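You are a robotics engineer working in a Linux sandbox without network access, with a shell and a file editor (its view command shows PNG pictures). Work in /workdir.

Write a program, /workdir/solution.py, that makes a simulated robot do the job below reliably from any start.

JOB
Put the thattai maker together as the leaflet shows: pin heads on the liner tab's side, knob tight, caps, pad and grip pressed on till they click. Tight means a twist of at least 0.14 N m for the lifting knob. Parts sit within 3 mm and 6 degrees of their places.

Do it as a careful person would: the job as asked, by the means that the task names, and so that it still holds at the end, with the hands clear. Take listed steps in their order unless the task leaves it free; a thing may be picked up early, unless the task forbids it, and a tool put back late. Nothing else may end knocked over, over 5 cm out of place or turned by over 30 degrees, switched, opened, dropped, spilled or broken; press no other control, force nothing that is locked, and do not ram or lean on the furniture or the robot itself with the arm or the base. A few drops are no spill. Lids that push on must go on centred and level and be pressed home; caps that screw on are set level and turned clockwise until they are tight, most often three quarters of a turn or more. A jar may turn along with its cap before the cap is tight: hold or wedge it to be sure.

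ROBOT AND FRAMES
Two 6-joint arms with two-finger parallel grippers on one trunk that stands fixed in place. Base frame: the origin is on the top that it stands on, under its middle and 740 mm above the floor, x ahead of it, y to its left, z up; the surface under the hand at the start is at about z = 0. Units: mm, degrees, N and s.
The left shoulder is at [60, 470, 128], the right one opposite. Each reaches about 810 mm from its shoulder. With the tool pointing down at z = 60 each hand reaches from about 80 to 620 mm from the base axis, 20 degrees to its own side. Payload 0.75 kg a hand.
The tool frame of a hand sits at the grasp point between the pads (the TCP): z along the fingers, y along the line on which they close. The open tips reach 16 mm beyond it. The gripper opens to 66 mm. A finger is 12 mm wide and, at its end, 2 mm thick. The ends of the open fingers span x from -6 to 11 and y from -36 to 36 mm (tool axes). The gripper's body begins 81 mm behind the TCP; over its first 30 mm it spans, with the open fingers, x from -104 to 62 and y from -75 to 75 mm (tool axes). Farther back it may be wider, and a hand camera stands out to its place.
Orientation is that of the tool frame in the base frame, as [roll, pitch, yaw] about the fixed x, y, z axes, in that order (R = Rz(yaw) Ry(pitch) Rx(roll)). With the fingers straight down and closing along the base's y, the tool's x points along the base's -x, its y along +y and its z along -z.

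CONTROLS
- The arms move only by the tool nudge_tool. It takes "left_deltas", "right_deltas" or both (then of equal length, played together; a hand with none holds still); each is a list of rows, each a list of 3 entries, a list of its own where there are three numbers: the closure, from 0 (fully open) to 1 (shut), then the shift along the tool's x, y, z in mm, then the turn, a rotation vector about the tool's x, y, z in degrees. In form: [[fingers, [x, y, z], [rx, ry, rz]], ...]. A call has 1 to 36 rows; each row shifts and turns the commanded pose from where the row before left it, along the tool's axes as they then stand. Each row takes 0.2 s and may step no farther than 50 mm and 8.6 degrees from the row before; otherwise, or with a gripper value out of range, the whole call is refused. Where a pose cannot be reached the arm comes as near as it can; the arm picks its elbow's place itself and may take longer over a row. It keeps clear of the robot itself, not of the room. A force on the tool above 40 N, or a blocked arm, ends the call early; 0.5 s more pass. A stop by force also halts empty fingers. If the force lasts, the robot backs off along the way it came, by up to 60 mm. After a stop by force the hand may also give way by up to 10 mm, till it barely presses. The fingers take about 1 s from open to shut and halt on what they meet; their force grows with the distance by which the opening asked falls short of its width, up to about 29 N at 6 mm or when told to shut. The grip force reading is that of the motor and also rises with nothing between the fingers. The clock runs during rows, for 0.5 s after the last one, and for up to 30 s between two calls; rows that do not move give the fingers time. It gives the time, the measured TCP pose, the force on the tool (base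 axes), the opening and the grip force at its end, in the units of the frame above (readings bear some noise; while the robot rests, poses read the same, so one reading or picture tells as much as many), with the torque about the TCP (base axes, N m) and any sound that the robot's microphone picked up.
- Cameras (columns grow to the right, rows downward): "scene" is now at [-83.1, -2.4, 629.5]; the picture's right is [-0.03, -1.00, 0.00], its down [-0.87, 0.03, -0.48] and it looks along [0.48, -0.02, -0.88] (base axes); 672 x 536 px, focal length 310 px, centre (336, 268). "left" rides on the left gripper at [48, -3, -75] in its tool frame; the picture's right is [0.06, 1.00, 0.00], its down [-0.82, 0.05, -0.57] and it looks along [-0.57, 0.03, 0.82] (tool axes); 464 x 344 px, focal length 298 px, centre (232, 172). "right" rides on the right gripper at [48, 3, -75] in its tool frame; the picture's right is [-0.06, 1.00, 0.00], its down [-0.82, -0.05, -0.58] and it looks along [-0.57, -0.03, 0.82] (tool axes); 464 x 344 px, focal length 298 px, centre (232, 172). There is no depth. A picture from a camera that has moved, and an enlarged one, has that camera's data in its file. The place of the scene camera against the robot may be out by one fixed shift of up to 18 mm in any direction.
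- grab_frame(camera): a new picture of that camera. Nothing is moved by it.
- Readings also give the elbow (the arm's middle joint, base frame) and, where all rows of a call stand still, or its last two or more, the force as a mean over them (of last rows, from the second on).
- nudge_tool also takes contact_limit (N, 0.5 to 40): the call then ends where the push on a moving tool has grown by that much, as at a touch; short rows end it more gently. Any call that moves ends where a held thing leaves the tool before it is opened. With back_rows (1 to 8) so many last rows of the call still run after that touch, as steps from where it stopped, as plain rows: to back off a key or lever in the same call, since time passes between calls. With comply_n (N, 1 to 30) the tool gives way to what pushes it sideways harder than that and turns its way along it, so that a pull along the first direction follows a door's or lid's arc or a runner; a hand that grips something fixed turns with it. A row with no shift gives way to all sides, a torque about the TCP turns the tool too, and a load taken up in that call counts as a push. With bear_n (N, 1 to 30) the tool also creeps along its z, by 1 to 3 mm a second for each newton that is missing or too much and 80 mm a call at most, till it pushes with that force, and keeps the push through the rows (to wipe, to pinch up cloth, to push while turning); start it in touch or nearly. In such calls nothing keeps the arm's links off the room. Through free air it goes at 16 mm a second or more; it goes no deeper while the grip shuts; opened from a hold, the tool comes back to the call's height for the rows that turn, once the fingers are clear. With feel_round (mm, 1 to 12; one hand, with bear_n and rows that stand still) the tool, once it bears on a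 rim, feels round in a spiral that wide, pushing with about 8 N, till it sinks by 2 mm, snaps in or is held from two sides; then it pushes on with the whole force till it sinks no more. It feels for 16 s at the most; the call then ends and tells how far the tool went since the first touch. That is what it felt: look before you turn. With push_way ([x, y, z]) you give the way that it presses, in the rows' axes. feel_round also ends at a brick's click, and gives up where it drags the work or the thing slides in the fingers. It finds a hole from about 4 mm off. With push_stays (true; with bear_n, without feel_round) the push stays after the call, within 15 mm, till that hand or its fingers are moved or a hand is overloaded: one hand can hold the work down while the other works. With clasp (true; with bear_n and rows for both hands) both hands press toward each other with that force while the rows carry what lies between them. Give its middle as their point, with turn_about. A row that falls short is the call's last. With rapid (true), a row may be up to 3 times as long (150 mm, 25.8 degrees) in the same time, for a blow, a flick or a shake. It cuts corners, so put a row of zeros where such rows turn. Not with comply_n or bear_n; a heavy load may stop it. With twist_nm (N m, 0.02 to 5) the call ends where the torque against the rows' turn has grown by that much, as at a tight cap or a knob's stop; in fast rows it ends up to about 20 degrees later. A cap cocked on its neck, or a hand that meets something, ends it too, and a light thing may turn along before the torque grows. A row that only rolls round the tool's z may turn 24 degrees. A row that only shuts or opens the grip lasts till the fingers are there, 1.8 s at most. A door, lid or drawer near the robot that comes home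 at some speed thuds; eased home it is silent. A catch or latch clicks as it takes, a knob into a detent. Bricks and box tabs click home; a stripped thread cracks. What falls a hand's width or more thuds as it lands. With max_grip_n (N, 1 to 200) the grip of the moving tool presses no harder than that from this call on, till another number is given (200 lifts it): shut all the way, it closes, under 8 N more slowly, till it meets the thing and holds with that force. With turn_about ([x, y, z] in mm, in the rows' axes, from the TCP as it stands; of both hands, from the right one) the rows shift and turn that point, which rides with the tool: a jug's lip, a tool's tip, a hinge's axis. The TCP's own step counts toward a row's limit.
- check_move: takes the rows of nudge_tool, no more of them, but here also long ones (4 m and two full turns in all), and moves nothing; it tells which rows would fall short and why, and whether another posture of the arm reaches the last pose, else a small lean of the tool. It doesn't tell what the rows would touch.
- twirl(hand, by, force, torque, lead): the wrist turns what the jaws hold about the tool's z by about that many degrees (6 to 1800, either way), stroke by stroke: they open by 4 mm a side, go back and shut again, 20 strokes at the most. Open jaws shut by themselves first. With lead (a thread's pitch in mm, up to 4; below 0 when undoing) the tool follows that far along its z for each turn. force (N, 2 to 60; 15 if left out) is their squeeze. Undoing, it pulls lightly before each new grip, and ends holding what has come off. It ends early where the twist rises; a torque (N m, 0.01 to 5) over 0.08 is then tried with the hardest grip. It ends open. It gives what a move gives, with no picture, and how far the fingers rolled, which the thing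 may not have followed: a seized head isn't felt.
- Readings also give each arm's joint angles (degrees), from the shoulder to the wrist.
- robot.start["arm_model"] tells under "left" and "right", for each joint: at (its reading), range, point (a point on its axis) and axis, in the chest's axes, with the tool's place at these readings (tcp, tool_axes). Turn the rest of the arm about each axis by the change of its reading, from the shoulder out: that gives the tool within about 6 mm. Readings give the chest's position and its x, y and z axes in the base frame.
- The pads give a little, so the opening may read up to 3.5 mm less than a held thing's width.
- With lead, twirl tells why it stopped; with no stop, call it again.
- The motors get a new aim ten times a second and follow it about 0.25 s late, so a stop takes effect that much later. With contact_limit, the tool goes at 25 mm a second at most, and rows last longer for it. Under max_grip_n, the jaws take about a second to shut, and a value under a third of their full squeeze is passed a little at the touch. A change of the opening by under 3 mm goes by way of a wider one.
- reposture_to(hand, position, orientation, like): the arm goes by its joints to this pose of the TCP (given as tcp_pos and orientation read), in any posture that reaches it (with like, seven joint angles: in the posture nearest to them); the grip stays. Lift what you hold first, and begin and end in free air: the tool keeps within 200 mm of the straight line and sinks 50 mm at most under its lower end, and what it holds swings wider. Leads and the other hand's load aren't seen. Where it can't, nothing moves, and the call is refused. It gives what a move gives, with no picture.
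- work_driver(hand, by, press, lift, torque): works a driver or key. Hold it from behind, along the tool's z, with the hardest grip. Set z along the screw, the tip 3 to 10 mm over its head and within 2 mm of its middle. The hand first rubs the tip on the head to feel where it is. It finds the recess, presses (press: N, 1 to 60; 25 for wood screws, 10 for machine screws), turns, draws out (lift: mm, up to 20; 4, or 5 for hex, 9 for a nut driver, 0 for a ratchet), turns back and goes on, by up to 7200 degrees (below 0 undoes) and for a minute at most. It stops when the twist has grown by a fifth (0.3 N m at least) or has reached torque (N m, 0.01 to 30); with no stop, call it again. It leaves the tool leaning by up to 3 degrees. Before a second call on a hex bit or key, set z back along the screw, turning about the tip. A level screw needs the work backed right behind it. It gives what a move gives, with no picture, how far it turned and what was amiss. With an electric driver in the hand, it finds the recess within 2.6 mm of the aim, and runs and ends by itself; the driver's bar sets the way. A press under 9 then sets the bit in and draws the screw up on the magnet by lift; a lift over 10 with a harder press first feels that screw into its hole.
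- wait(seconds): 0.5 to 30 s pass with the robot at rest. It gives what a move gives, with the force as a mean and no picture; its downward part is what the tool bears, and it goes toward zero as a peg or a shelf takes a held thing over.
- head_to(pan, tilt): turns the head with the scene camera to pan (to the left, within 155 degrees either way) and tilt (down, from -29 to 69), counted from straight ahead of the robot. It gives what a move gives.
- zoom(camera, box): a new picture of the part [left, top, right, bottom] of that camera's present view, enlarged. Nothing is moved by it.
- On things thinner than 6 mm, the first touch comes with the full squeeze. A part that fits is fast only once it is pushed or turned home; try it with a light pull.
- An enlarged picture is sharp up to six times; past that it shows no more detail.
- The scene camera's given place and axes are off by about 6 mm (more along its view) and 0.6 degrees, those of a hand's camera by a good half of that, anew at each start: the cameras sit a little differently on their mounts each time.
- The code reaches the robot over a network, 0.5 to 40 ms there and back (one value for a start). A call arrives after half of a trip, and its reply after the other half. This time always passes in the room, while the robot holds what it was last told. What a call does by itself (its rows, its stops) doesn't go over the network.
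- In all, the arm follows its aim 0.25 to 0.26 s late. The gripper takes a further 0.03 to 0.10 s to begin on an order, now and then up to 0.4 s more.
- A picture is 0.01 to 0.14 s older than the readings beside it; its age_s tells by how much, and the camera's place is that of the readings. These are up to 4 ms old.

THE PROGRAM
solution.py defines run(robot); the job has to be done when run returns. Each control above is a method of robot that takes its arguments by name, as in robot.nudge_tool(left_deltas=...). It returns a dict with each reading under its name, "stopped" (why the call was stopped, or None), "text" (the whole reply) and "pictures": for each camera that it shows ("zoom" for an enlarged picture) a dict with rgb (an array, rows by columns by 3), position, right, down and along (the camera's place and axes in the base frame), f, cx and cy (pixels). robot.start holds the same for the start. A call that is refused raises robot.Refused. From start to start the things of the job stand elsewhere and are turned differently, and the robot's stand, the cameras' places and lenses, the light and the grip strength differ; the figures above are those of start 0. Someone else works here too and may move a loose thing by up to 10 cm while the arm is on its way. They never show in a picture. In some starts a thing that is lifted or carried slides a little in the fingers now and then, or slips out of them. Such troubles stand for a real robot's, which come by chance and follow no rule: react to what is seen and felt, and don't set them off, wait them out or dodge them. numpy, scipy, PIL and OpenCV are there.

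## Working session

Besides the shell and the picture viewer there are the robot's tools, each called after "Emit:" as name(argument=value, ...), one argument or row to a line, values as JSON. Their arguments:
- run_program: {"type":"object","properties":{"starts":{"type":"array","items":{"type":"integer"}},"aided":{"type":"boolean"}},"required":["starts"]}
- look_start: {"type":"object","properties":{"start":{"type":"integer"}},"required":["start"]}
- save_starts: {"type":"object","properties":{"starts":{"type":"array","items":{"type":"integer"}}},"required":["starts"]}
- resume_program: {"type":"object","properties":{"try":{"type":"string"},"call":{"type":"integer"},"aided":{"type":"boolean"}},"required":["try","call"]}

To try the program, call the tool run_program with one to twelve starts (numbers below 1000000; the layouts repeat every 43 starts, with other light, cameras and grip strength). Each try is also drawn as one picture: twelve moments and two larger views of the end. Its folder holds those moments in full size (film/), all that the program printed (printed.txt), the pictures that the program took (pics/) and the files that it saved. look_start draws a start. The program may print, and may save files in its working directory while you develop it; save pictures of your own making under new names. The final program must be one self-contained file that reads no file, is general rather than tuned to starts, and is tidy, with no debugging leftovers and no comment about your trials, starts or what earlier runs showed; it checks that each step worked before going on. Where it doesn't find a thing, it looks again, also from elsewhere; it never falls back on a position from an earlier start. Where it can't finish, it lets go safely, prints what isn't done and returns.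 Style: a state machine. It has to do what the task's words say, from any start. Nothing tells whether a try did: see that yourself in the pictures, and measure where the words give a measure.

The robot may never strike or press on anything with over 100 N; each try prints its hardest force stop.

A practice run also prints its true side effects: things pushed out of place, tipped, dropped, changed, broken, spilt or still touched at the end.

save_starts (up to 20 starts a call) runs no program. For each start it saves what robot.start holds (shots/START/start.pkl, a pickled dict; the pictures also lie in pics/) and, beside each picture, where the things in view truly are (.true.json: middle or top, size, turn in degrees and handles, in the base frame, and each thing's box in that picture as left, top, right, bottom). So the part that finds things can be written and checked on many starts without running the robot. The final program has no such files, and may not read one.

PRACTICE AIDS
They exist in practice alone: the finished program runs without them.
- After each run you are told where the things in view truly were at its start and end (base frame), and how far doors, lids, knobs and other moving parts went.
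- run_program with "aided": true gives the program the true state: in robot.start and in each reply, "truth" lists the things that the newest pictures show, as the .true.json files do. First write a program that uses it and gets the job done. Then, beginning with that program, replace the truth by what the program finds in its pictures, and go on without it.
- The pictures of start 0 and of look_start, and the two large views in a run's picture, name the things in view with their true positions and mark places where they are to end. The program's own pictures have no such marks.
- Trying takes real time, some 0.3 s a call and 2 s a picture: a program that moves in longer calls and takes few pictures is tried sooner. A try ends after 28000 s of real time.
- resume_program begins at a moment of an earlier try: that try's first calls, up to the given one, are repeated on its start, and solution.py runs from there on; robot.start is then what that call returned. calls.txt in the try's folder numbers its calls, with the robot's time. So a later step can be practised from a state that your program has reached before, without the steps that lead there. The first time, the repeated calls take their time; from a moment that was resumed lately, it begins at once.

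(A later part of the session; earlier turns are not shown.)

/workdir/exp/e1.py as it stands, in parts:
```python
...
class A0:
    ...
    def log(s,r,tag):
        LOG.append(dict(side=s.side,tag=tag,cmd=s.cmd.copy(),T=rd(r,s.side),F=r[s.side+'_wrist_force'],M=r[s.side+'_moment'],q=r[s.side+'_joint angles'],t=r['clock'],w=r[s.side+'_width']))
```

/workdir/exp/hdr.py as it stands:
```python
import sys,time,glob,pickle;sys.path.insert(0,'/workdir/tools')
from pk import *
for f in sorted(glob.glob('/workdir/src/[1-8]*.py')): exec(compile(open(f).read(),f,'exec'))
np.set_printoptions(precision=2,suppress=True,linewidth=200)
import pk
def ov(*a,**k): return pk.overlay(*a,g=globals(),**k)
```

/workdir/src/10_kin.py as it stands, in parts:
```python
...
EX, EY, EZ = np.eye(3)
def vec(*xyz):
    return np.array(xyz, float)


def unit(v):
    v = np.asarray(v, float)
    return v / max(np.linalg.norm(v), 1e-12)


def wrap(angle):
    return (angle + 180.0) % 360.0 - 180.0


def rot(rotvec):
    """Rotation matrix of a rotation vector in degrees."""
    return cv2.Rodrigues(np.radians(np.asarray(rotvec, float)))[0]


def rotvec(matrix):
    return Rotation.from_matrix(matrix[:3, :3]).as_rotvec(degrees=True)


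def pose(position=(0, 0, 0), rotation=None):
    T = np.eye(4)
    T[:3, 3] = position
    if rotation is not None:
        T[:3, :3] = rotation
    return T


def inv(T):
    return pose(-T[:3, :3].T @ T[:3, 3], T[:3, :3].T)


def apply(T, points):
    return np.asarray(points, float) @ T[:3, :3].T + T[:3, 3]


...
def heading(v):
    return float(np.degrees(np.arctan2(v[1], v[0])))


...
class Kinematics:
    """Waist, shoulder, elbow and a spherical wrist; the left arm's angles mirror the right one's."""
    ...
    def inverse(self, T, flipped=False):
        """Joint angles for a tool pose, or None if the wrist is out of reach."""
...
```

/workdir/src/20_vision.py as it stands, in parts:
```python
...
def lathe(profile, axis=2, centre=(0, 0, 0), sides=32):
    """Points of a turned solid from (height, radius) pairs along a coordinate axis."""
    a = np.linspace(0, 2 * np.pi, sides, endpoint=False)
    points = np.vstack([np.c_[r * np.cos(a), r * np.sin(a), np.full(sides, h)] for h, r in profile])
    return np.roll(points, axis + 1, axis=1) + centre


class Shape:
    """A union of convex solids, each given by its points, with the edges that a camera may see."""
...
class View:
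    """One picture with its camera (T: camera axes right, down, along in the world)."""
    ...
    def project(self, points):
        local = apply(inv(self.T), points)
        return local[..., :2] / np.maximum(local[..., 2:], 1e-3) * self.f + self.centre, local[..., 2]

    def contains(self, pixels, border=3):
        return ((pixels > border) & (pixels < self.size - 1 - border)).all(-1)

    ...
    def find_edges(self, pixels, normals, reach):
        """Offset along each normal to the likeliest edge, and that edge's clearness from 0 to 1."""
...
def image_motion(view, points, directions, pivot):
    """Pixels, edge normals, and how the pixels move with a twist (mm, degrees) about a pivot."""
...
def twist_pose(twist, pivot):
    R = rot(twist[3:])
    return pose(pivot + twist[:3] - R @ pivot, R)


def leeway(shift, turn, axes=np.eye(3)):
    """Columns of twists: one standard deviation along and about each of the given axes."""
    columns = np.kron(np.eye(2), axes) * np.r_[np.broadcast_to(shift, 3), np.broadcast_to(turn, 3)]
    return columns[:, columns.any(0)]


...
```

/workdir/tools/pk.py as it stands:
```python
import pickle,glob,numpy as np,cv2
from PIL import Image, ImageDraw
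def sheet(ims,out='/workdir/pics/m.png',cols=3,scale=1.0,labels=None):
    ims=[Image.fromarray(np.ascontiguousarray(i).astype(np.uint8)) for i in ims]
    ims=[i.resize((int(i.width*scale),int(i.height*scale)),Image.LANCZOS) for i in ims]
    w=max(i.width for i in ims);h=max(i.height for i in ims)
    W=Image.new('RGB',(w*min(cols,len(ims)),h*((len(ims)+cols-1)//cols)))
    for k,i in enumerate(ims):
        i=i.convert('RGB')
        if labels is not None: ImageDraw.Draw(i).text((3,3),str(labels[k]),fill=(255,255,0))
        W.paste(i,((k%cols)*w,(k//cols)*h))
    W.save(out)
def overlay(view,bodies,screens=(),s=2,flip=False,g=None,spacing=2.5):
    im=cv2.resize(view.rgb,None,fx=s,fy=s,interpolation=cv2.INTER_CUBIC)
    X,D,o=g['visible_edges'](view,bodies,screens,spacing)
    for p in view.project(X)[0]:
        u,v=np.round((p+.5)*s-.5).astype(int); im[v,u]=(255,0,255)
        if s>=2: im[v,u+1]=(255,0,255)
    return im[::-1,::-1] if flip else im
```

View /workdir/pics/m.png

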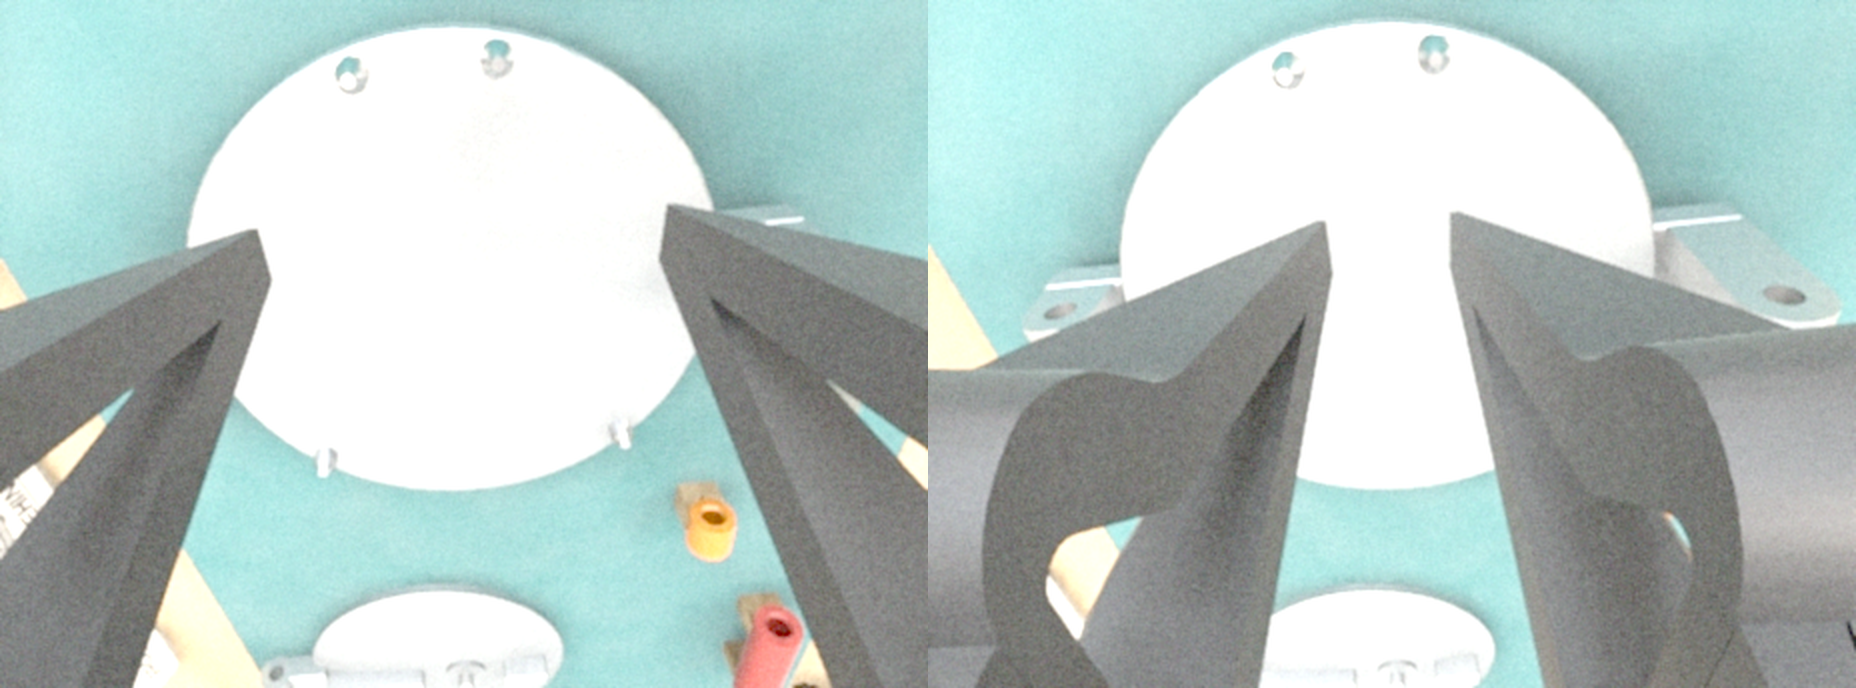

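```bash
cd /workdir && cat > exp/cal3.py <<'E'
exec(open('/workdir/exp/hdr.py').read());exec(open('/workdir/exp/calib.py').read())
from scipy.optimize import least_squares
def mount(s):
    m=1 if s=='right' else -1
    return pose((48,3*m,-75),Rotation.from_matrix(np.array([[-.06*m,-.816,-.575],[.998,-.049*m,-.034*m],[0,-.576,.817]])).as_matrix())
def corners(d,w,s):
    return np.array([(d['b2'],d['g2'],-55),(d['b'],d['g'],d['zt']),(d['a'],d['g'],d['zt']),(d['a'],d['t'],d['zt']),(d['a2'],d['t2'],-55),(d['a2'],d['g2'],-55)])*(1,s,1)+(0,s*w/2,0)
LINES=[(1,0,.03,.8),(1,2,.15,.85),(3,4,.04,.55),(2,5,.2,.7)]
d=dict(a=9,b=-.5,zt=16,t=1.5,g=0,a2=26,b2=-10,g2=2,t2=16)
def measure(v,d,w,M,reach):
    out=[]
    for s in(1,-1):
        C=apply(M,corners(d,w,s))
        for li,(i,j,t0,t1) in enumerate(LINES):
            X=C[i]+np.linspace(t0,t1,12)[:,None]*(C[j]-C[i]);px,nm,_=image_motion(v,X,np.tile(unit(C[j]-C[i]),(12,1)),X[0])
            k=v.contains(px,6);off,cl=v.find_edges(px,nm,reach if li<3 else min(reach,4))
            out.append((s,i,j,(px+nm*off[:,None])[k],(cl*np.exp(-.5*(off/reach/1.5)**2))[k]))
    return out
def resid(v,d,w,M,ms):
    r=[]
    for s in(1,-1):
        C=v.project(apply(M,corners(d,w,s)))[0]
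        for s2,i,j,px,cl in ms:
            if s2==s: t=unit(C[j]-C[i]);r.append(((px-C[i])@(t[::-1]*(1,-1)))*cl)
    return np.concatenate(r)
G=[]
for st in [2,7,23,29,27]:
    P=pickle.load(open(f'runs/011_start{st}/log.pkl','rb'))[0]
    for s in('right','left'): G.append([(View(p['pic'],mount(s)),p['w']) for p in P if p['tag']=='fing' and p['side']==s][:3])
def shape(d,w): return Shape([np.vstack([corners(d,w,s),[(d['b'],s*(w/2+d['t']),d['zt']),(d['b2'],s*(w/2+d['t2']),-55)]]) for s in(1,-1)])
tw=np.array([np.r_[Fit(g[0][0],[(shape(d,66),np.eye(4))],vec(0,0,0),leeway(3,0)).motion[:3,3],0,0,0] for g in G])
keys=['b','t','g','a2','b2','g2','t2']
for reach in(8,5,3,2):
    MS=[[measure(v,d,w,twist_pose(t,vec(0,0,0)),reach) for v,w in g] for g,t in zip(G,tw)]
    def f(x):
        dd={**d,**dict(zip(keys,x))};t=x[len(keys):].reshape(-1,6)
        return np.concatenate([resid(v,dd,w,twist_pose(t[k],vec(0,0,0)),MS[k][n]) for k,g in enumerate(G) for n,(v,w) in enumerate(g)]+[(t/[5,5,5,.2,.2,.2]).ravel()])
    r=least_squares(f,np.r_[[d[k] for k in keys],tw.ravel()],loss='soft_l1',f_scale=.5,max_nfev=6)
    d.update(zip(keys,r.x));tw=r.x[len(keys):].reshape(-1,6);print({k:round(float(v),2) for k,v in d.items()},r.fun.std())
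print(tw)
S=shape(d,66);E_=[]
for i in range(0,44):
    st=pickle.load(open(f'shots/{i}/start.pkl','rb'))
    for s in('left','right'):
        v=View(st['pictures'][s],mount(s));F=Fit(v,[(S,np.eye(4))],vec(0,0,0),leeway(3,.25));E_.append(np.r_[F.motion[:3,3],rotvec(F.motion),F.score])
E_=np.array(E_);print(E_[::2].mean(0),E_[1::2].mean(0),E_.std(0),E_.min(0),E_.max(0),sep='\n')
E
time python3 exp/cal3.py
```

```text
{'a': 9.0, 'b': -1.11, 'zt': 16.0, 't': 2.36, 'g': 1.17, 'a2': 26.68, 'b2': -11.46, 'g2': 2.63, 't2': 21.0} 1.890050451024661
{'a': 9.0, 'b': -0.94, 'zt': 16.0, 't': 2.15, 'g': 0.78, 'a2': 25.39, 'b2': -19.59, 'g2': 5.23, 't2': 29.32} 1.0801223156871096
{'a': 9.0, 'b': -1.01, 'zt': 16.0, 't': 2.32, 'g': 0.57, 'a2': 25.28, 'b2': -20.88, 'g2': 5.76, 't2': 30.23} 0.5754931900281018
{'a': 9.0, 'b': -0.94, 'zt': 16.0, 't': 1.55, 'g': 0.03, 'a2': 23.06, 'b2': -26.23, 'g2': 7.03, 't2': 33.8} 0.2923011308051193
[[-2.52 -2.49  1.24  0.01 -0.12  0.  ]
 [-1.98 -3.46  4.13  0.32  0.28  0.06]
 [-1.06  0.09 -2.38  0.23 -0.08 -0.25]
 [ 1.71 -0.34  3.54 -0.03  0.35  0.04]
 [-1.51 -1.11 -1.81  0.03  0.01 -0.09]
 [-3.12  0.42 -1.72  0.05  0.06 -0.03]
 [ 0.65 -0.05 -0.92 -0.19  0.11 -0.11]
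 [-3.93  1.21  0.44 -0.17 -0.2  -0.09]
 [ 0.98  0.47  2.01 -0.03 -0.05  0.28]
 [ 4.25  1.42 -4.13 -0.13 -0.23  0.27]]
[-0.05 -0.2  -1.11  0.    0.04  0.07  0.87]
[-0.24 -0.33 -0.39 -0.02  0.04 -0.07  0.87]
[2.78 2.22 3.63 0.14 0.1  0.16 0.06]
[-5.34 -6.08 -9.22 -0.26 -0.18 -0.44  0.69]
[5.91 4.93 6.85 0.32 0.24 0.39 0.96]
real	0m18.074s
user	0m29.551s
sys	0m0.790s
```

```bash
cd /workdir && sed -i 's/for reach in(8,5,3,2):/for reach in(8,5,3,3,2,2,2,1.5,1.5):/; s/max_nfev=6/max_nfev=12/; s/^d=dict(a=9.*/d=dict(a=9,b=-.9,zt=16,t=1.5,g=0,a2=23,b2=-26,g2=7,t2=33)/' exp/cal3.py && cat >> exp/cal3.py <<'E'
ims=[]
for k in (6,):
  for v,w in G[k]:
    v.rgb=np.clip((v.rgb/255.)**.5*1.4*255,0,255).astype(np.uint8);ims.append(ov(v,[(shape(d,w),twist_pose(tw[k],vec(0,0,0)))],s=2))
sheet(ims[::2],cols=2)
E
python3 exp/cal3.py | tail -18
```

```text
{'a': 9.0, 'b': -0.94, 'zt': 16.0, 't': 1.53, 'g': 0.02, 'a2': 23.0, 'b2': -26.48, 'g2': 7.11, 't2': 33.96} 0.29164936800933766
{'a': 9.0, 'b': -0.94, 'zt': 16.0, 't': 1.53, 'g': 0.02, 'a2': 23.0, 'b2': -26.47, 'g2': 7.1, 't2': 33.96} 0.28533594302860454
{'a': 9.0, 'b': -0.94, 'zt': 16.0, 't': 1.53, 'g': 0.02, 'a2': 23.0, 'b2': -26.46, 'g2': 7.1, 't2': 33.96} 0.28530005166099326
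[[-2.5  -2.49  1.21  0.01 -0.14  0.01]
 [-1.96 -3.47  4.1   0.27  0.29  0.02]
 [-1.03  0.1  -2.41  0.24 -0.07 -0.24]
 [ 1.73 -0.34  3.52 -0.02  0.36  0.03]
 [-1.49 -1.1  -1.86  0.06  0.   -0.06]
 [-3.1   0.41 -1.74  0.04  0.07 -0.05]
 [ 0.66 -0.05 -0.94 -0.19  0.11 -0.09]
 [-3.91  1.21  0.43 -0.17 -0.19 -0.09]
 [ 1.01  0.47  1.96 -0.03 -0.05  0.28]
 [ 4.27  1.41 -4.17 -0.16 -0.24  0.24]]
[-0.02 -0.2  -1.18  0.    0.03  0.07  0.87]
[-0.21 -0.33 -0.46 -0.02  0.03 -0.07  0.87]
[2.78 2.22 3.62 0.14 0.1  0.16 0.06]
[-5.31 -6.08 -9.28 -0.25 -0.19 -0.44  0.69]
[5.94 4.93 6.8  0.32 0.23 0.39 0.96]
```

View /workdir/pics/m.png

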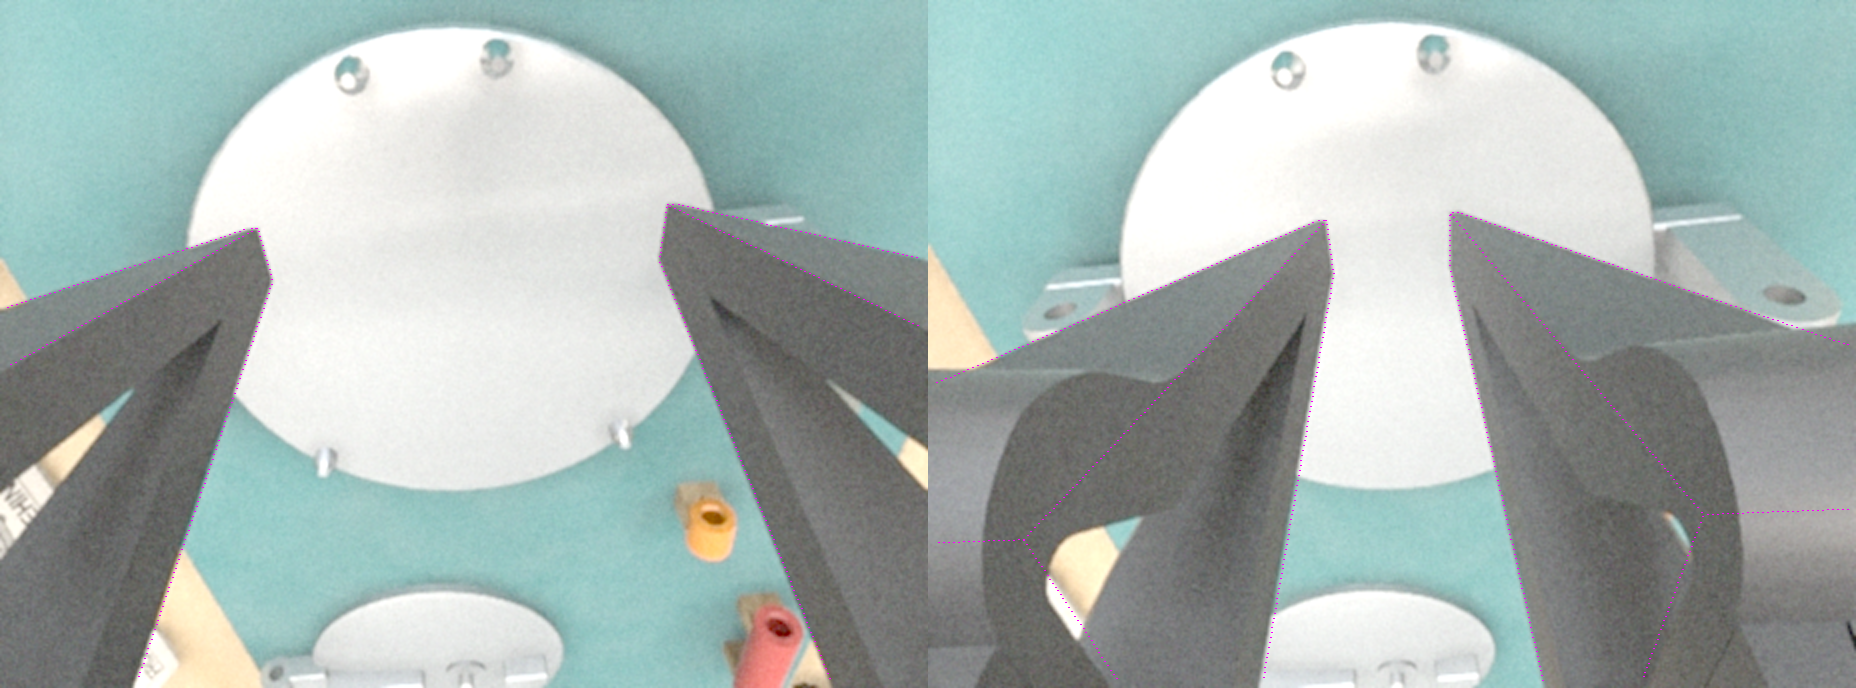

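```bash
cd /workdir && cat > src/30_parts.py <<'E'


# ---------------------------------------------------------------- the parts (mm)
# Base, liner and plate: origin under the disc's middle, x to the liner tab, y to the low fork.
# Lever: origin in its eye, y along the bar. Turned parts: origin at the mouth or shoulder; they go on along -z.

BOARD_TOP = 12.0
LOW_HINGE, HIGH_HINGE, FORK_HALF = vec(0, 91, 30.5), vec(0, -92.2, 57.5), 20.8
BASE_TOP, LINER_THICK = 17.7, 2.0
KNOB_SEAT, PAD_SEAT, KNUCKLE = vec(-88.3, 0, 6), vec(0, -15, 13.5), vec(0, 91, 11)
PIN_SHAFT, ROD_END = 54.0, 172.0


def base_solids():
    solids = [lathe([(7, 79.6), (7.5, 80), (BASE_TOP - 0.3, 80), (BASE_TOP + 0.2, 79.6)], sides=96),
              box((-10.6, 10.6), (-100, -84.5), (15, 46.5))]
    for hinge in (LOW_HINGE, HIGH_HINGE):
        solids.append(box((-20.5, 20.5), np.sign(hinge[1]) * vec(70, 103.3), (4.5, 15.2), 0.8))
        for side in (1, -1):
            inner, outer = side * 10.6, side * FORK_HALF
            solids.append(np.vstack([lathe([(inner, 10.8), (outer, 10.8)], 0, hinge),
                                     box((inner, outer), hinge[1] + vec(-11, 11), (15.2, 15.3))]))
            solids.append(lathe([(inner - side * 0.02, 4.4), (outer + side * 0.02, 4.4)], 0, hinge))
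    for x, y in ((73.1, 17), (73.1, -17), (-53.1, 53.1), (-53.1, -53.1)):
        solids.append(lathe([(0, 3.5), (6, 3.5), (9.8, 1.8)], 2, (x, y, BASE_TOP + 0.2), 16))
    return solids


def bore(radius):
    """A token solid that gives a flat face the rim of a hole."""
    return lathe([(-0.02, radius), (1, radius)])


SHAPES = {
    "board": Shape([box((-163, 163), (-378, 378), (BOARD_TOP - 0.3, BOARD_TOP))]),
    "base": Shape(base_solids()),
    "liner": Shape([lathe([(LINER_THICK - 0.3, 70), (LINER_THICK, 70)], sides=96),
                    box((60, 100), (-12, 12), (LINER_THICK - 0.3, LINER_THICK + 0.1)), box((96, 100), (-12, 12), (0, 23.7), 0.6)]),
    "plate": Shape([lathe([(1, 70), (5.5, 70), (8.5, 49), (10.5, 7)], sides=96),
                    box((-100.8, -68), (-11.8, 11.8), (1, 6), 0.7), lathe([(0, 2.8), (9.3, 2.8)], 2, KNOB_SEAT, 16),
                    lathe([(-10.1, 8), (10.1, 8)], 0, KNUCKLE), lathe([(-10.12, 4.3), (10.12, 4.3)], 0, KNUCKLE),
                    box((-10, 10), (62, 85), (6.5, 12.6), 0.7),
                    box((-4.5, 4.5), (8, 62), (3, 20.1), 0.9), box((-4.5, 4.5), (-59.2, -36), (3, 20.1), 0.9),
                    lathe([(-6, 11), (0, 11)], 2, PAD_SEAT), lathe([(0, 3.9), (7, 3.9), (8, 2.9)], 2, PAD_SEAT)]),
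    "lever": Shape([lathe([(-10, 10), (10, 10)], 0), lathe([(-10.02, 4.3), (10.02, 4.3)], 0),
                    box((-7, 7), (6, 116.5), (-7, 7), 0.6), lathe([(116.5, 4.9), (ROD_END - 2, 4.9), (ROD_END, 2.9)], 1)]),
    "pin": Shape([lathe([(0, 9), (15.2, 9), (16, 8.2)]), lathe([(0, 3.9), (3 - PIN_SHAFT, 3.9), (-PIN_SHAFT, 2)])]),
    "cap": Shape([lathe([(0, 9), (16.5, 9), (18, 7.5)]), bore(4.7)]),
    "knob": Shape([lathe([(0, 8), (12.2, 8)]), lathe([(12.2, 8), (16.2, 13.8), (26.3, 13.8), (28, 6)]), bore(3.3)]),
    "pad": Shape([lathe([(0, 11), (12.7, 11), (14, 10)]), bore(4.2)]),
    "grip": Shape([lathe([(0, 11), (69, 11), (72, 8)]), bore(6.5)]),
}

# The hand, in tool axes.
TIP_Z, TIP_X, FULL_OPENING = 15.5, 4.0, 66.0
FINGER = np.array([(x, y, TIP_Z) for x in (-1, 9) for y in (0, 1.5)] + [(x, y, -55.5) for x in (-26.5, 23) for y in (7.1, 34)])
FINGERS = [Shape([FINGER * (1, side, 1)]) for side in (1, -1)]
FINGER_ROOTS = [Shape([box((-28, 28), (side * 6, side * 36), (-80, -42), 5)]) for side in (1, -1)]


def fingers_at(shapes, T, opening):
    return [(shape, T @ pose(EY * side * opening / 2)) for shape, side in zip(shapes, (1, -1))]
E
cat >> exp/hdr.py <<'E'
def mount0(s):
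    m=1 if s=='right' else -1
    return pose((48,3*m,-75),Rotation.from_matrix(np.array([[-.06*m,-.816,-.575],[.998,-.049*m,-.034*m],[0,-.576,.817]])).as_matrix())
def axes_z(z):
    z=unit(z);x=unit(np.cross(z,EZ)) if abs(z[2])<.99 else unit(np.cross(EY,z));return np.column_stack([x,np.cross(z,x),z])
KIND={'hinged base':'base','liner disc':'liner','top plate':'plate','lever arm':'lever','hinge pin':'pin','pin cap':'cap','lifting knob':'knob','pressure pad':'pad','hand grip':'grip','teal parts board':'board'}
def mid(k): p=SHAPES[k].points;return (p.min(0)+p.max(0))/2
def tpose(t):
    k=KIND[t['name']];R=rot(EZ*t['yaw'])
    if k in('pin','cap','grip'): R=axes_z(-EY if k=='pin' else EY)
    if k in('knob','pad'): R=axes_z(EZ if t['tilt']<90 else -EZ)
    return pose(vec(*t['centre'])-R@mid(k),R)
E
cat > exp/cal4.py <<'E'
exec(open('/workdir/exp/hdr.py').read())
OUT={}
for st in [2,7,23,29,27]:
    P,L,TR=pickle.load(open(f'runs/011_start{st}/log.pkl','rb'))
    v=View(P[1]['pic']);c=[t for t in TR if t['name']=='hinged base'][0]['centre'];T=pose((c[0]-19,c[1],0));piv=T[:3,3]+EZ*12
    F=Fit(v,[(SHAPES['board'],T)],piv,leeway(15,1));T=F.motion@T
    F=Fit(v,[(SHAPES['board'],T)],piv,leeway(15,1),search=False);T=F.motion@T
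    Tb=pose((*T[:2,3],0),rot(EZ*heading(T[:3,0])));C=Tb@inv(T)@v.T
    print(st,'board',round(F.score,2),F.amounts[:0],C[:3,3]-v.T[:3,3],rotvec(C@inv(v.T)))
    W=[(SHAPES['board'],Tb)];A=[];B=[];sc=[]
    for p in P:
        if 'truth' in p and p['truth']['name'] not in('pressure pad','lifting knob'):
            k=KIND[p['tag']];T=tpose(p['truth']);v=View(p['pic'],C);piv=vec(*p['truth']['centre'])
            T[2,3]={'lever':32,'pin':32,'cap':32,'grip':33.5}.get(k,12)
            F=Fit(v,[(SHAPES[k],T)],piv,leeway((12,12,0),(0,0,2)));T=F.motion@T
            F2=Fit(v,[(SHAPES[k],T)],piv,leeway(5,1),search=False)
            W.append((SHAPES[k],T));A.append(apply(T,mid(k))[:2]);B.append(piv[:2]);sc.append(f'{k} {F.score:.2f}'+(f' dz{F2.amounts[2]*5:.1f} {F2.amounts[3:5]}' if k in('base','liner','plate') else ''))
    a=np.array(A)@(1,1j);b=np.array(B)@(1,1j);s,t=np.linalg.lstsq(np.c_[a-a.mean(),np.ones(len(a))],b-a.mean(),rcond=None)[0]
    print(sc);print('scale',abs(s).round(4),'yaw',np.angle(s,deg=True).round(2),'shift',t.round(1),'res',np.abs((a-a.mean())*s+t+a.mean()-b))
    G=pose((a.mean().real+t.real,a.mean().imag+t.imag,0),rot(EZ*np.angle(s,deg=True)))@pose((-a.mean().real,-a.mean().imag,0));W=[(S,G@T) for S,T in W]
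    for side in('right','left'):
        Q=[p for p in P if p['tag'] in('pose','back') and p['side']==side];K=Kinematics(side)
        f=[p for p in P if p['tag']=='fing' and p['side']==side][0]
        M=inv(Fit(View(f['pic'],mount0(side)),fingers_at(FINGERS,np.eye(4),66),vec(0,0,0),leeway(3,.25)).motion)@mount0(side)
        rows=[]
        for p in Q:
            Tt=p['T']
            for lw in(leeway(10,3.5),leeway(4,2)):
                v=View(p['pic'],Tt@M)
                F=Fit(v,W,Tt[:3,3],lw,[(s,T,1.5) for s,T in fingers_at(FINGERS,Tt,66)]);Tt=inv(F.motion)@Tt
            rows.append(dict(T=p['T'],Tt=Tt,cmd=p['cmd'],score=F.score,n=F.count,tag=p['tag'],cov=lw@F.spread@lw.T))
        print(side,np.array([r['score'] for r in rows]));OUT[st,side]=rows
    OUT[st,'W']=[T for S,T in W]
pickle.dump(OUT,open('exp/cal4.pkl','wb'))
E
time python3 exp/cal4.py
```

```text
2 board 0.98 [] [ 0.35  0.45 -1.93] [-0.04  0.03 -0.  ]
['base 0.82 dz1.7 [-0.02  0.45]', 'liner 0.86 dz1.6 [0.05 0.56]', 'plate 0.76 dz0.9 [0.18 0.44]', 'lever 0.83', 'pin 0.87', 'pin 0.87', 'grip 0.87', 'cap 0.81', 'cap 0.77']
scale 0.9968 yaw 0.51 shift (-1+15j) res [0.95 1.2  0.56 0.71 0.7  0.83 0.11 0.21 0.19]
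right [0.77 0.75 0.74 0.78 0.68 0.77 0.72 0.71 0.72 0.73 0.78 0.71 0.95 0.9  0.72 0.85 0.83 0.84 0.72 0.74 0.7  0.71 0.85 0.72 0.7  0.7  0.69 0.75]
left [0.85 0.73 0.72 0.76 0.74 0.72 0.75 0.75 0.75 0.77 0.78 0.76 0.72 0.86 0.85 0.75 0.74 0.76 0.72 0.78 0.77 0.75 0.77 0.8  0.76 0.77 0.76 0.83]
7 board 0.97 [] [-4.18 -3.12 -3.75] [ 0.28 -0.38 -0.  ]
['base 0.75 dz2.1 [-0.08 -0.43]', 'liner 0.73 dz3.6 [ 0.01 -0.2 ]', 'plate 0.67 dz1.6 [-0.13 -0.39]', 'lever 0.77', 'pin 0.88', 'pin 0.89', 'grip 0.87', 'cap 0.76', 'cap 0.77']
scale 0.9958 yaw 0.01 shift (2.8-1.6j) res [1.44 0.59 0.27 0.48 0.47 0.41 0.58 0.39 0.39]
right [0.83 0.79 0.77 0.75 0.75 0.79 0.75 0.75 0.76 0.78 0.79 0.75 0.93 0.88 0.76 0.85 0.85 0.85 0.74 0.75 0.8  0.77 0.83 0.74 0.75 0.76 0.76 0.77]
left [0.87 0.83 0.77 0.73 0.79 0.74 0.78 0.79 0.78 0.79 0.8  0.76 0.75 0.85 0.81 0.83 0.83 0.83 0.78 0.75 0.8  0.75 0.87 0.75 0.78 0.77 0.77 0.8 ]
23 board 0.93 [] [ 5.43 -1.58 -0.27] [0.14 0.49 0.  ]
['base 0.81 dz2.3 [0.05 0.32]', 'liner 0.87 dz1.5 [0.21 0.37]', 'plate 0.73 dz1.5 [0.14 0.32]', 'lever 0.80', 'pin 0.78', 'pin 0.85', 'grip 0.82', 'cap 0.70', 'cap 0.66']
scale 0.9968 yaw 0.16 shift (-5.9-9.6j) res [1.34 0.7  0.7  0.21 0.18 0.05 0.21 0.38 0.07]
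right [0.77 0.8  0.79 0.81 0.68 0.8  0.75 0.74 0.75 0.77 0.78 0.75 0.25 0.87 0.76 0.91 0.91 0.91 0.74 0.77 0.76 0.75 0.88 0.77 0.75 0.75 0.75 0.78]
left [0.84 0.74 0.75 0.74 0.78 0.73 0.76 0.75 0.75 0.79 0.77 0.74 0.71 0.84 0.83 0.76 0.76 0.76 0.69 0.75 0.77 0.74 0.82 0.75 0.73 0.72 0.73 0.84]
29 board 0.93 [] [18.4  -0.14  9.87] [ 0.01  1.65 -0.  ]
['base 0.67 dz0.7 [0.11 1.43]', 'liner 0.65 dz-0.7 [0.19 1.5 ]', 'plate 0.63 dz-0.5 [0.15 1.52]', 'lever 0.80', 'pin 0.85', 'pin 0.87', 'grip 0.82', 'cap 0.73', 'cap 0.72']
scale 0.9991 yaw 0.43 shift (-10.7+4.7j) res [0.71 1.6  2.46 0.45 0.74 1.34 1.38 0.63 1.32]
right [0.69 0.72 0.69 0.74 0.6  0.69 0.66 0.66 0.67 0.62 0.71 0.68 0.99 0.84 0.75 0.95 0.94 0.95 0.68 0.66 0.72 0.7  0.84 0.67 0.67 0.67 0.68 0.64]
left [0.85 0.69 0.67 0.68 0.67 0.63 0.72 0.7  0.69 0.7  0.78 0.68 0.66 0.8  0.79 0.71 0.69 0.71 0.72 0.78 0.7  0.73 0.77 0.74 0.74 0.74 0.73 0.8 ]
27 board 0.91 [] [16.65 10.66  5.22] [-0.96  1.5  -0.01]
['base 0.74 dz3.1 [-0.83  0.96]', 'liner 0.70 dz4.9 [-0.59  0.9 ]', 'plate 0.59 dz-1.9 [-0.57  0.83]', 'lever 0.81', 'pin 0.84', 'pin 0.81', 'grip 0.85', 'cap 0.73', 'cap 0.70']
scale 0.9955 yaw -0.19 shift (-15.6-7.9j) res [1.34 1.13 2.7  0.42 0.64 1.47 1.08 0.61 1.25]
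right [0.79 0.78 0.7  0.76 0.69 0.73 0.69 0.7  0.71 0.67 0.77 0.71 0.79 0.84 0.75 0.85 0.85 0.84 0.7  0.69 0.66 0.69 0.81 0.7  0.74 0.73 0.73 0.72]
left [0.73 0.71 0.7  0.73 0.75 0.72 0.75 0.74 0.71 0.74 0.76 0.72 0.74 0.79 0.74 0.75 0.76 0.75 0.74 0.81 0.72 0.76 0.83 0.76 0.76 0.8  0.75 0.72]
real	1m50.955s
user	3m20.228s
sys	0m1.093s
```

```bash
cd /workdir && python3 - <<'E'
s=open('exp/cal4.py').read()
a=s.index("    v=View(P[1]['pic']);c=");b=s.index("A=[];B=[];sc=[]")
s=s[:a]+'''    C=View(P[1]['pic']).T
    for it in range(2):
        rows=[];rhs=[]
        for p in P:
            if 'truth' in p and KIND[p['tag']] in('base','liner','plate'):
                k=KIND[p['tag']];T=tpose(p['truth']);T[2,3]=12;v=View(p['pic'],C);piv=T[:3,3].copy()
                T=Fit(v,[(SHAPES[k],T)],piv,leeway((12,12,0),(0,0,2))).motion@T
                T=Fit(v,[(SHAPES[k],T)],piv,leeway(15,1.5)).motion@T
                d=T[:3,3]-C[:3,3];n=T[:3,2]
                rows+=[[1,np.radians(d[1]),-np.radians(d[0])],[0,10,0],[0,0,10]];rhs+=[12-T[2,3],10*np.degrees(n[1]),-10*np.degrees(n[0])]
        x=np.linalg.lstsq(np.array(rows),np.array(rhs),rcond=None)[0];C=twist_pose(vec(0,0,x[0],x[1],x[2],0),C[:3,3])@C
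        print(st,x,np.array(rhs)-np.array(rows)@x)
    W=[];'''+s[b:]
s=s.replace("OUT[st,'W']=[T for S,T in W]","OUT[st,'W']=[T for S,T in W];OUT[st,'C']=G@C").replace("OUT[st,side]=rows","OUT[st,side]=rows;OUT[st,side,'M']=M").replace("print(side,np.array([r['score'] for r in rows]));","").replace("print(sc);","")
open('exp/cal4.py','w').write(s)
E
sed -i '1i import os;os.environ["OPENBLAS_NUM_THREADS"]="1"' exp/hdr.py
time python3 exp/cal4.py
cat > exp/cal5.py <<'E'
exec(open('/workdir/exp/hdr.py').read())
O=pickle.load(open('exp/cal4.pkl','rb'))
for key in [(7,'right'),(27,'left')]:
    K=Kinematics(key[1]);print(key)
    for r in O[key]:
        if r['score']<.6 or np.sqrt(np.diag(r['cov']))[3:].max()>.25: continue
        q=K.inverse(r['T']);qt=K.inverse(r['Tt'])
        if qt is not None: print(r['tag'],q.round(0),'dq',wrap(qt-q),'lag',(q-K.inverse(r['cmd'])).round(1),'dp',(r['Tt'][:3,3]-r['T'][:3,3]).round(1))
E
python3 exp/cal5.py
```

```text
2 [-7.05 -0.09 -0.47] [-0.14  0.67  0.36 -0.78 -0.03 -0.76  0.92 -1.43  0.3 ]
2 [ 0.02 -0.01  0.  ] [-0.06  0.57  0.53 -0.88 -0.02 -0.88  0.94 -1.4   0.24]
scale 0.9997 yaw 0.48 shift (-4.6+15.9j) res [1.31 0.35 0.41 0.71 0.2  0.16 0.43 0.35 0.4 ]
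7 [-3.62  0.37 -0.04] [ 0.27 -0.04  1.06 -0.95 -1.11 -1.43  0.67  0.52  0.41]
7 [-0.06  0.01 -0.  ] [ 0.21 -0.04  0.97 -0.89 -1.1  -1.41  0.68  0.53  0.48]
scale 0.9992 yaw 0.03 shift (3.1-5.9j) res [1.3  0.42 0.2  0.43 0.3  0.28 0.24 0.28 0.17]
23 [-4.88  0.03  0.13] [-0.21  0.6   0.18 -0.63 -1.22 -0.43  0.84 -0.11  0.28]
23 [-0.03  0.   -0.  ] [-0.24  0.65  0.09 -0.62 -1.26 -0.45  0.86 -0.11  0.4 ]
scale 1.0 yaw 0.11 shift (-2.9-9.9j) res [1.55 0.34 0.35 0.14 0.58 0.54 0.38 0.55 0.17]
29 [-1.74 -0.13  0.12] [-0.06  0.36  0.46 -0.53 -0.54 -0.04  0.59 -0.36 -0.44]
29 [0.01 0.   0.  ] [-0.03  0.54  0.49 -0.53 -0.61 -0.05  0.55 -0.45 -0.46]
scale 1.0006 yaw 0.42 shift (-7.4+6.1j) res [1.09 0.31 0.41 0.17 0.7  0.28 0.57 0.28 0.09]
27 [-3.12 -0.27  0.56] [-0.49  1.62 -0.6  -0.23 -0.95 -0.24  0.71 -1.06  0.86]
27 [-0.04 -0.01  0.  ] [-0.48  1.49 -0.63 -0.26 -0.91 -0.22  0.74 -1.    0.87]
scale 1.0018 yaw 0.12 shift (-7-5.8j) res [1.69 0.12 0.3  0.41 0.33 0.48 0.06 0.58 0.54]
(7, 'right')
pose [ 29.  -4. 114.   6.  79. -63.] dq [-0.19  0.01  0.15  0.79 -0.04 -0.28] lag [-0.3 -0.2 -0.2  0.3  0.  -0.1] dp [-1.3  1.3 -0.5]
pose [ 40.  -8. 118.   1.  72. -51.] dq [-0.12  0.04  0.18  0.69 -0.03 -0.24] lag [-0.7  0.2 -0.1  0.6  0.  -0.9] dp [-1.7  0.8 -1. ]
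pose [ 41.  16.  88.   5.  82. -50.] dq [-0.25  0.2  -0.37  0.6   0.54 -0.28] lag [-0.5 -0.1  0.2  0.1 -0.2 -0.4] dp [-0.2  0.2  0.7]
pose [64. 20. 81. -6. 76. 20.] dq [-0.72 -0.13  0.64  1.37 -0.61 -1.25] lag [ 0.2 -0.8  1.3  0.1 -0.9 -0.1] dp [ 0.6 -1.5 -2.7]
pose [  34.   31.   72.   41.   93. -102.] dq [-0.73  0.36  0.03  1.28  0.06 -1.07] lag [-0.1 -0.4  0.4  0.1 -0.1 -0. ] dp [ 3.1 -0.8 -0.1]
pose [ 31.  -1. 118.  39.  44. -86.] dq [-0.58  0.05  0.24  1.   -0.24 -0.97] lag [-0.6  0.4 -0.2  0.9  0.7 -1.1] dp [ 2.2 -1.6 -0.3]
pose [ 52.  16.  87.  19.  65. -43.] dq [-0.67 -0.05  0.49  1.36 -0.26 -1.22] lag [-0.  -0.5  0.7 -0.  -0.4 -0.3] dp [ 1.1 -1.2 -0.9]
back [ 52.  18.  86.  19.  65. -43.] dq [-0.71 -0.01  0.41  1.41 -0.23 -1.23] lag [-0.1  1.2 -0.3  0.1  0.2 -0.1] dp [ 1.5 -1.1 -0.7]
back [ 52.  17.  87.  19.  65. -43.] dq [-0.69  0.02  0.35  1.33 -0.15 -1.16] lag [-0.2 -0.1  0.5  0.  -0.5 -0.6] dp [ 1.5 -1.1 -0.7]
pose [ 33.   6. 103.   4.  77. -58.] dq [-0.34 -0.05  0.25  0.86 -0.08 -0.4 ] lag [-0.6  0.5  0.4  0.2 -0.5 -0.8] dp [-1.1  0.2 -0.6]
pose [ 59.   9. 102.  31.  44. -48.] dq [-0.86 -0.04  0.22  1.41  0.41 -1.03] lag [-0.  -0.5  0.8  0.   0.1 -0.4] dp [ 2.8 -2.3  0.2]
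pose [ 75.  -6. 115. -23.  66.  83.] dq [-0.77  0.07  0.31  1.2  -0.27 -1.31] lag [-0.1  0.2 -0.1 -0.2 -0.3 -0.2] dp [ 0.2 -2.2 -3.4]
pose [ 59.  13.  94.   9.  56. -35.] dq [-0.67 -0.04  0.42  1.41 -0.18 -1.21] lag [ 0.3  0.8 -0.2 -0.6 -0.5  0.5] dp [ 0.9 -1.6 -1.4]
pose [ 35.   3. 110.  38.  54. -73.] dq [-0.46 -0.03  0.17  0.73 -0.14 -0.55] lag [-0.3  0.1  0.4  0.4 -0.3 -0.6] dp [ 1.8 -1.   0.4]
pose [ 49.   5. 104.   9.  79. -43.] dq [-0.18  0.17 -0.04  0.72  0.27 -0.25] lag [-0.2 -0.9  0.5  0.1 -0.6 -0.2] dp [-1.3  0.6 -0.3]
pose [ 60.  13.  95.  17.  59. -36.] dq [-0.76 -0.01  0.38  1.54 -0.04 -1.15] lag [-0.2 -0.1  0.4 -0.  -0.  -0.5] dp [ 1.2 -1.3 -0.7]
pose [ 74.   1. 109. -18.  67.  80.] dq [-0.79  0.08  0.35  1.22 -0.28 -1.18] lag [ 0.2  0.3  0.4 -0.7 -0.5  0.3] dp [ 0.5 -2.2 -3.3]
pose [ 66.  20.  81.  -5.  76. -24.] dq [-0.69 -0.15  0.6   1.34 -0.41 -1.2 ] lag [ 0.3 -0.8  0.9 -0.3 -0.5  0. ] dp [ 0.3 -1.8 -2.3]
pose [ 43.  -8. 117.  21.  63. -54.] dq [-0.6   0.06  0.51  1.36 -0.45 -1.02] lag [-0.   0.7 -0.3 -0.  -0.3 -0.3] dp [ 0.   0.3 -1.5]
back [ 43.  -8. 118.  21.  63. -54.] dq [-0.66  0.11  0.55  1.46 -0.44 -1.2 ] lag [ 0.2  0.3 -0.   0.2 -0.2 -0.3] dp [ 0.   0.2 -1.9]
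back [ 43.  -9. 118.  21.  63. -55.] dq [-0.57  0.03  0.54  1.27 -0.44 -0.98] lag [-0.3 -0.7  0.4 -0.2 -0.2 -0.5] dp [-0.1  0.1 -1.6]
pose [ 32.   5. 102.  21.  68. -65.] dq [-0.62  0.08 -0.2   0.87  0.43 -0.68] lag [-0.  -0.2 -0.   0.3  0.1 -0.1] dp [ 1.2 -1.   1.5]
(27, 'left')
pose [  49.   24.   73.    0.   84. -131.] dq [-0.45  1.67 -1.99 -0.85  3.16 -0.59] lag [-0.  -0.5  0.4 -0.1  0.2 -0. ] dp [ 3.4  6.2 -3.2]
pose [ 40.  30.  66.   5.  91. -95.] dq [-0.06  2.09 -2.86 -1.13  3.77 -0.08] lag [-0.1 -0.4  0.4 -0.1 -0.1 -0.1] dp [ 1.6  4.6 -2.3]
pose [ 45.  12. 101.  31.  42. -65.] dq [-0.61  1.65 -1.84 -0.79  3.37 -0.66] lag [-0.1  1.1 -0.5 -0.1  0.3  0.3] dp [ 1.1  2.5 -6.9]
pose [ 43.  22.  80.   7.  86. -48.] dq [-0.11  1.86 -2.48 -1.31  3.71 -0.06] lag [-0.1  1.3 -0.3  0.3 -0.1 -0.1] dp [ 2.3  5.1 -1.1]
back [ 43.  22.  80.   7.  86. -47.] dq [-0.11  1.84 -2.44 -1.32  3.63 -0.03] lag [ 0.1  1.5 -0.7  0.2  0.3  0.5] dp [ 2.4  5.1 -1.2]
back [ 43.  21.  81.   6.  86. -48.] dq [-0.11  1.85 -2.46 -1.31  3.69  0.04] lag [ 0.  -0.2  0.3 -0.2  0.  -0. ] dp [ 2.4  5.1 -1. ]
pose [ 37.  15.  90.   4.  81. -53.] dq [-0.06  1.82 -2.11 -1.21  3.27  0.03] lag [-0.2  0.8  0.3  0.5 -0.4  0.1] dp [ 1.6  4.4 -1.9]
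pose [ 60.   8.  99.  -8.  69. -28.] dq [-0.41  1.54 -1.58 -1.24  3.27 -0.45] lag [ 0.   0.5  0.4 -0.  -0.4 -0.1] dp [ 4.6  6.8 -2.4]
pose [ 39.   1. 112.  37.  51. -69.] dq [-0.69  1.73 -1.63 -0.78  3.27 -0.41] lag [ 0.1  0.6 -0.4 -0.5  0.3  0.3] dp [ 0.5  2.9 -5.4]
pose [ 39.  12.  93.   5.  80. -96.] dq [-0.14  1.95 -2.28 -1.16  3.49 -0.24] lag [-0.3 -0.6  0.7  0.4 -0.5  0.1] dp [ 2.2  4.4 -1.7]
pose [ 58.  35.  55.   4.  92. -32.] dq [-0.61  1.98 -2.59 -0.78  3.48 -1.06] lag [ 0.1 -0.1 -0.1 -0.1  0.3  0.4] dp [ 5.4  6.7 -4.1]
pose [ 63.  16.  92.   4.  53. -30.] dq [-0.83  1.2  -1.21 -0.29  3.06 -1.33] lag [ 0.   1.3 -0.9 -0.4  0.7  0.3] dp [ 4.7  7.3 -6.3]
pose [ 65.  -5. 116.   1.  54.  20.] dq [-1.2   1.37 -1.07 -0.24  2.87 -1.62] lag [-0.2  0.5 -0.2 -0.2  0.   0. ] dp [ 5.6  7.2 -4.8]
pose [ 60.  26.  70.   2.  85. -30.] dq [-0.71  1.6  -1.87 -0.66  3.35 -0.96] lag [ 0.1 -0.4  0.5 -0.1 -0.3  0.4] dp [ 5.2  7.4 -3.5]
back [ 60.  28.  68.   2.  86. -30.] dq [-0.45  1.73 -2.22 -1.06  3.67 -0.59] lag [-0.2  1.5 -1.  -0.1  0.6  0.2] dp [ 4.6  7.  -2.7]
back [ 60.  26.  69.   2.  86. -30.] dq [-0.63  1.65 -2.01 -0.81  3.45 -0.88] lag [ 0.  -0.3  0.2 -0.3  0.1 -0. ] dp [ 5.1  7.1 -3.1]
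real	1m50.088s
user	1m49.276s
sys	0m1.277s
```

```bash
cd /workdir
cat > /tmp/t.py <<'E'
exec(open('/workdir/exp/hdr.py').read())
import json
C={}
LF=[]
for i in list(range(45))+[86]:
    im=np.array(Image.open(f'shots/{i}/pics/000_scene.png').convert('RGB'));hsv=cv2.cvtColor(im.astype(np.float32)/255,cv2.COLOR_RGB2HSV)
    th=json.load(open(f'shots/{i}/pics/000_scene.true.json'))['things']
    d={t['name']:t for t in th}
    if 'teal parts board' in d and 'thattai maker leaflet' in d:
        b,l=d['teal parts board'],d['thattai maker leaflet'];LF.append(np.r_[rot(EZ*-(b['yaw']+90))@(vec(*l['centre'])-b['centre']),l['yaw']-b['yaw'],l['centre'][0]])
    for t in th:
        k=KIND.get(t['name']);l,tp,r,b=t['box']
        if k is None or min(l,tp)<2 or b>530 or r>668: continue
        u,v=(l+r)//2,(tp+b)//2
        if k=='board':
            C.setdefault('teal',[]).append(np.median(hsv[tp:b,l+40:r-40].reshape(-1,3),0))
            if b<520: C.setdefault('wood',[]).append(np.median(hsv[b+3:b+12,l+60:r-60].reshape(-1,3),0))
        else:
            w=1 if k not in('base','plate','liner') else 12
            x=hsv[v-w:v+w+1,u-w:u+w+1].reshape(-1,3).copy()
            if k=='grip': x[:,0]=wrap(x[:,0])
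            C.setdefault(k,[]).append(np.median(x,0))
for k,v in C.items(): print(k,len(v),*np.percentile(v,[0,10,50,90,100],axis=0).T)
print(np.min(LF,0),np.max(LF,0))
P=pickle.load(open('runs/010_start22/log.pkl','rb'))[0]
P2=pickle.load(open('runs/011_start29/log.pkl','rb'))[0]
sheet([P2[0]['pic']['rgb'],np.array(Image.open('shots/10/pics/000_scene.png')),np.array(Image.open('shots/15/pics/000_scene.png'))])
E
python3 /tmp/t.py
```

```text
base 46 [ 20.    26.7  160.   218.75 336.  ] [0.01 0.02 0.05 0.09 0.16] [0.48 0.54 0.63 0.78 0.9 ]
liner 46 [ 12.    30.05  60.   199.56 270.  ] [0.   0.01 0.05 0.1  0.12] [0.67 0.72 0.83 0.93 1.  ]
plate 46 [  0.    38.75 185.   211.67 240.  ] [0.02 0.03 0.06 0.11 0.21] [0.38 0.41 0.49 0.56 0.6 ]
lever 46 [ 25.71  60.   191.77 210.71 240.  ] [0.01 0.02 0.06 0.14 0.18] [0.18 0.32 0.67 0.75 0.93]
pin 92 [ 38.53  40.75  46.14  57.76 112.94] [0.23 0.39 0.52 0.61 0.66] [0.23 0.26 0.5  0.81 1.  ]
pad 46 [219.31 220.   221.11 223.13 223.85] [0.51 0.58 0.65 0.69 0.75] [0.4  0.45 0.54 0.64 0.76]
knob 46 [  0.  20. 200. 240. 300.] [0.01 0.03 0.07 0.12 0.21] [0.13 0.16 0.2  0.26 0.29]
grip 46 [-1.56  1.37  2.68  3.65  4.17] [0.62 0.67 0.7  0.73 0.76] [0.43 0.46 0.52 0.59 0.63]
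cap 92 [22.91 23.53 24.54 26.19 28.12] [0.7  0.73 0.78 0.81 0.84] [0.49 0.59 0.69 0.76 0.98]
teal 38 [135.   167.35 177.89 184.64 187.69] [0.37 0.38 0.4  0.43 0.46] [0.29 0.33 0.37 0.43 0.5 ]
wood 38 [31.62 32.92 35.62 39.26 45.  ] [0.28 0.32 0.38 0.43 0.46] [0.45 0.54 0.62 0.68 0.78]
[285.69 -46.6  117.    -7.   543.  ] [337. 106. 117.   5. 674.]
```

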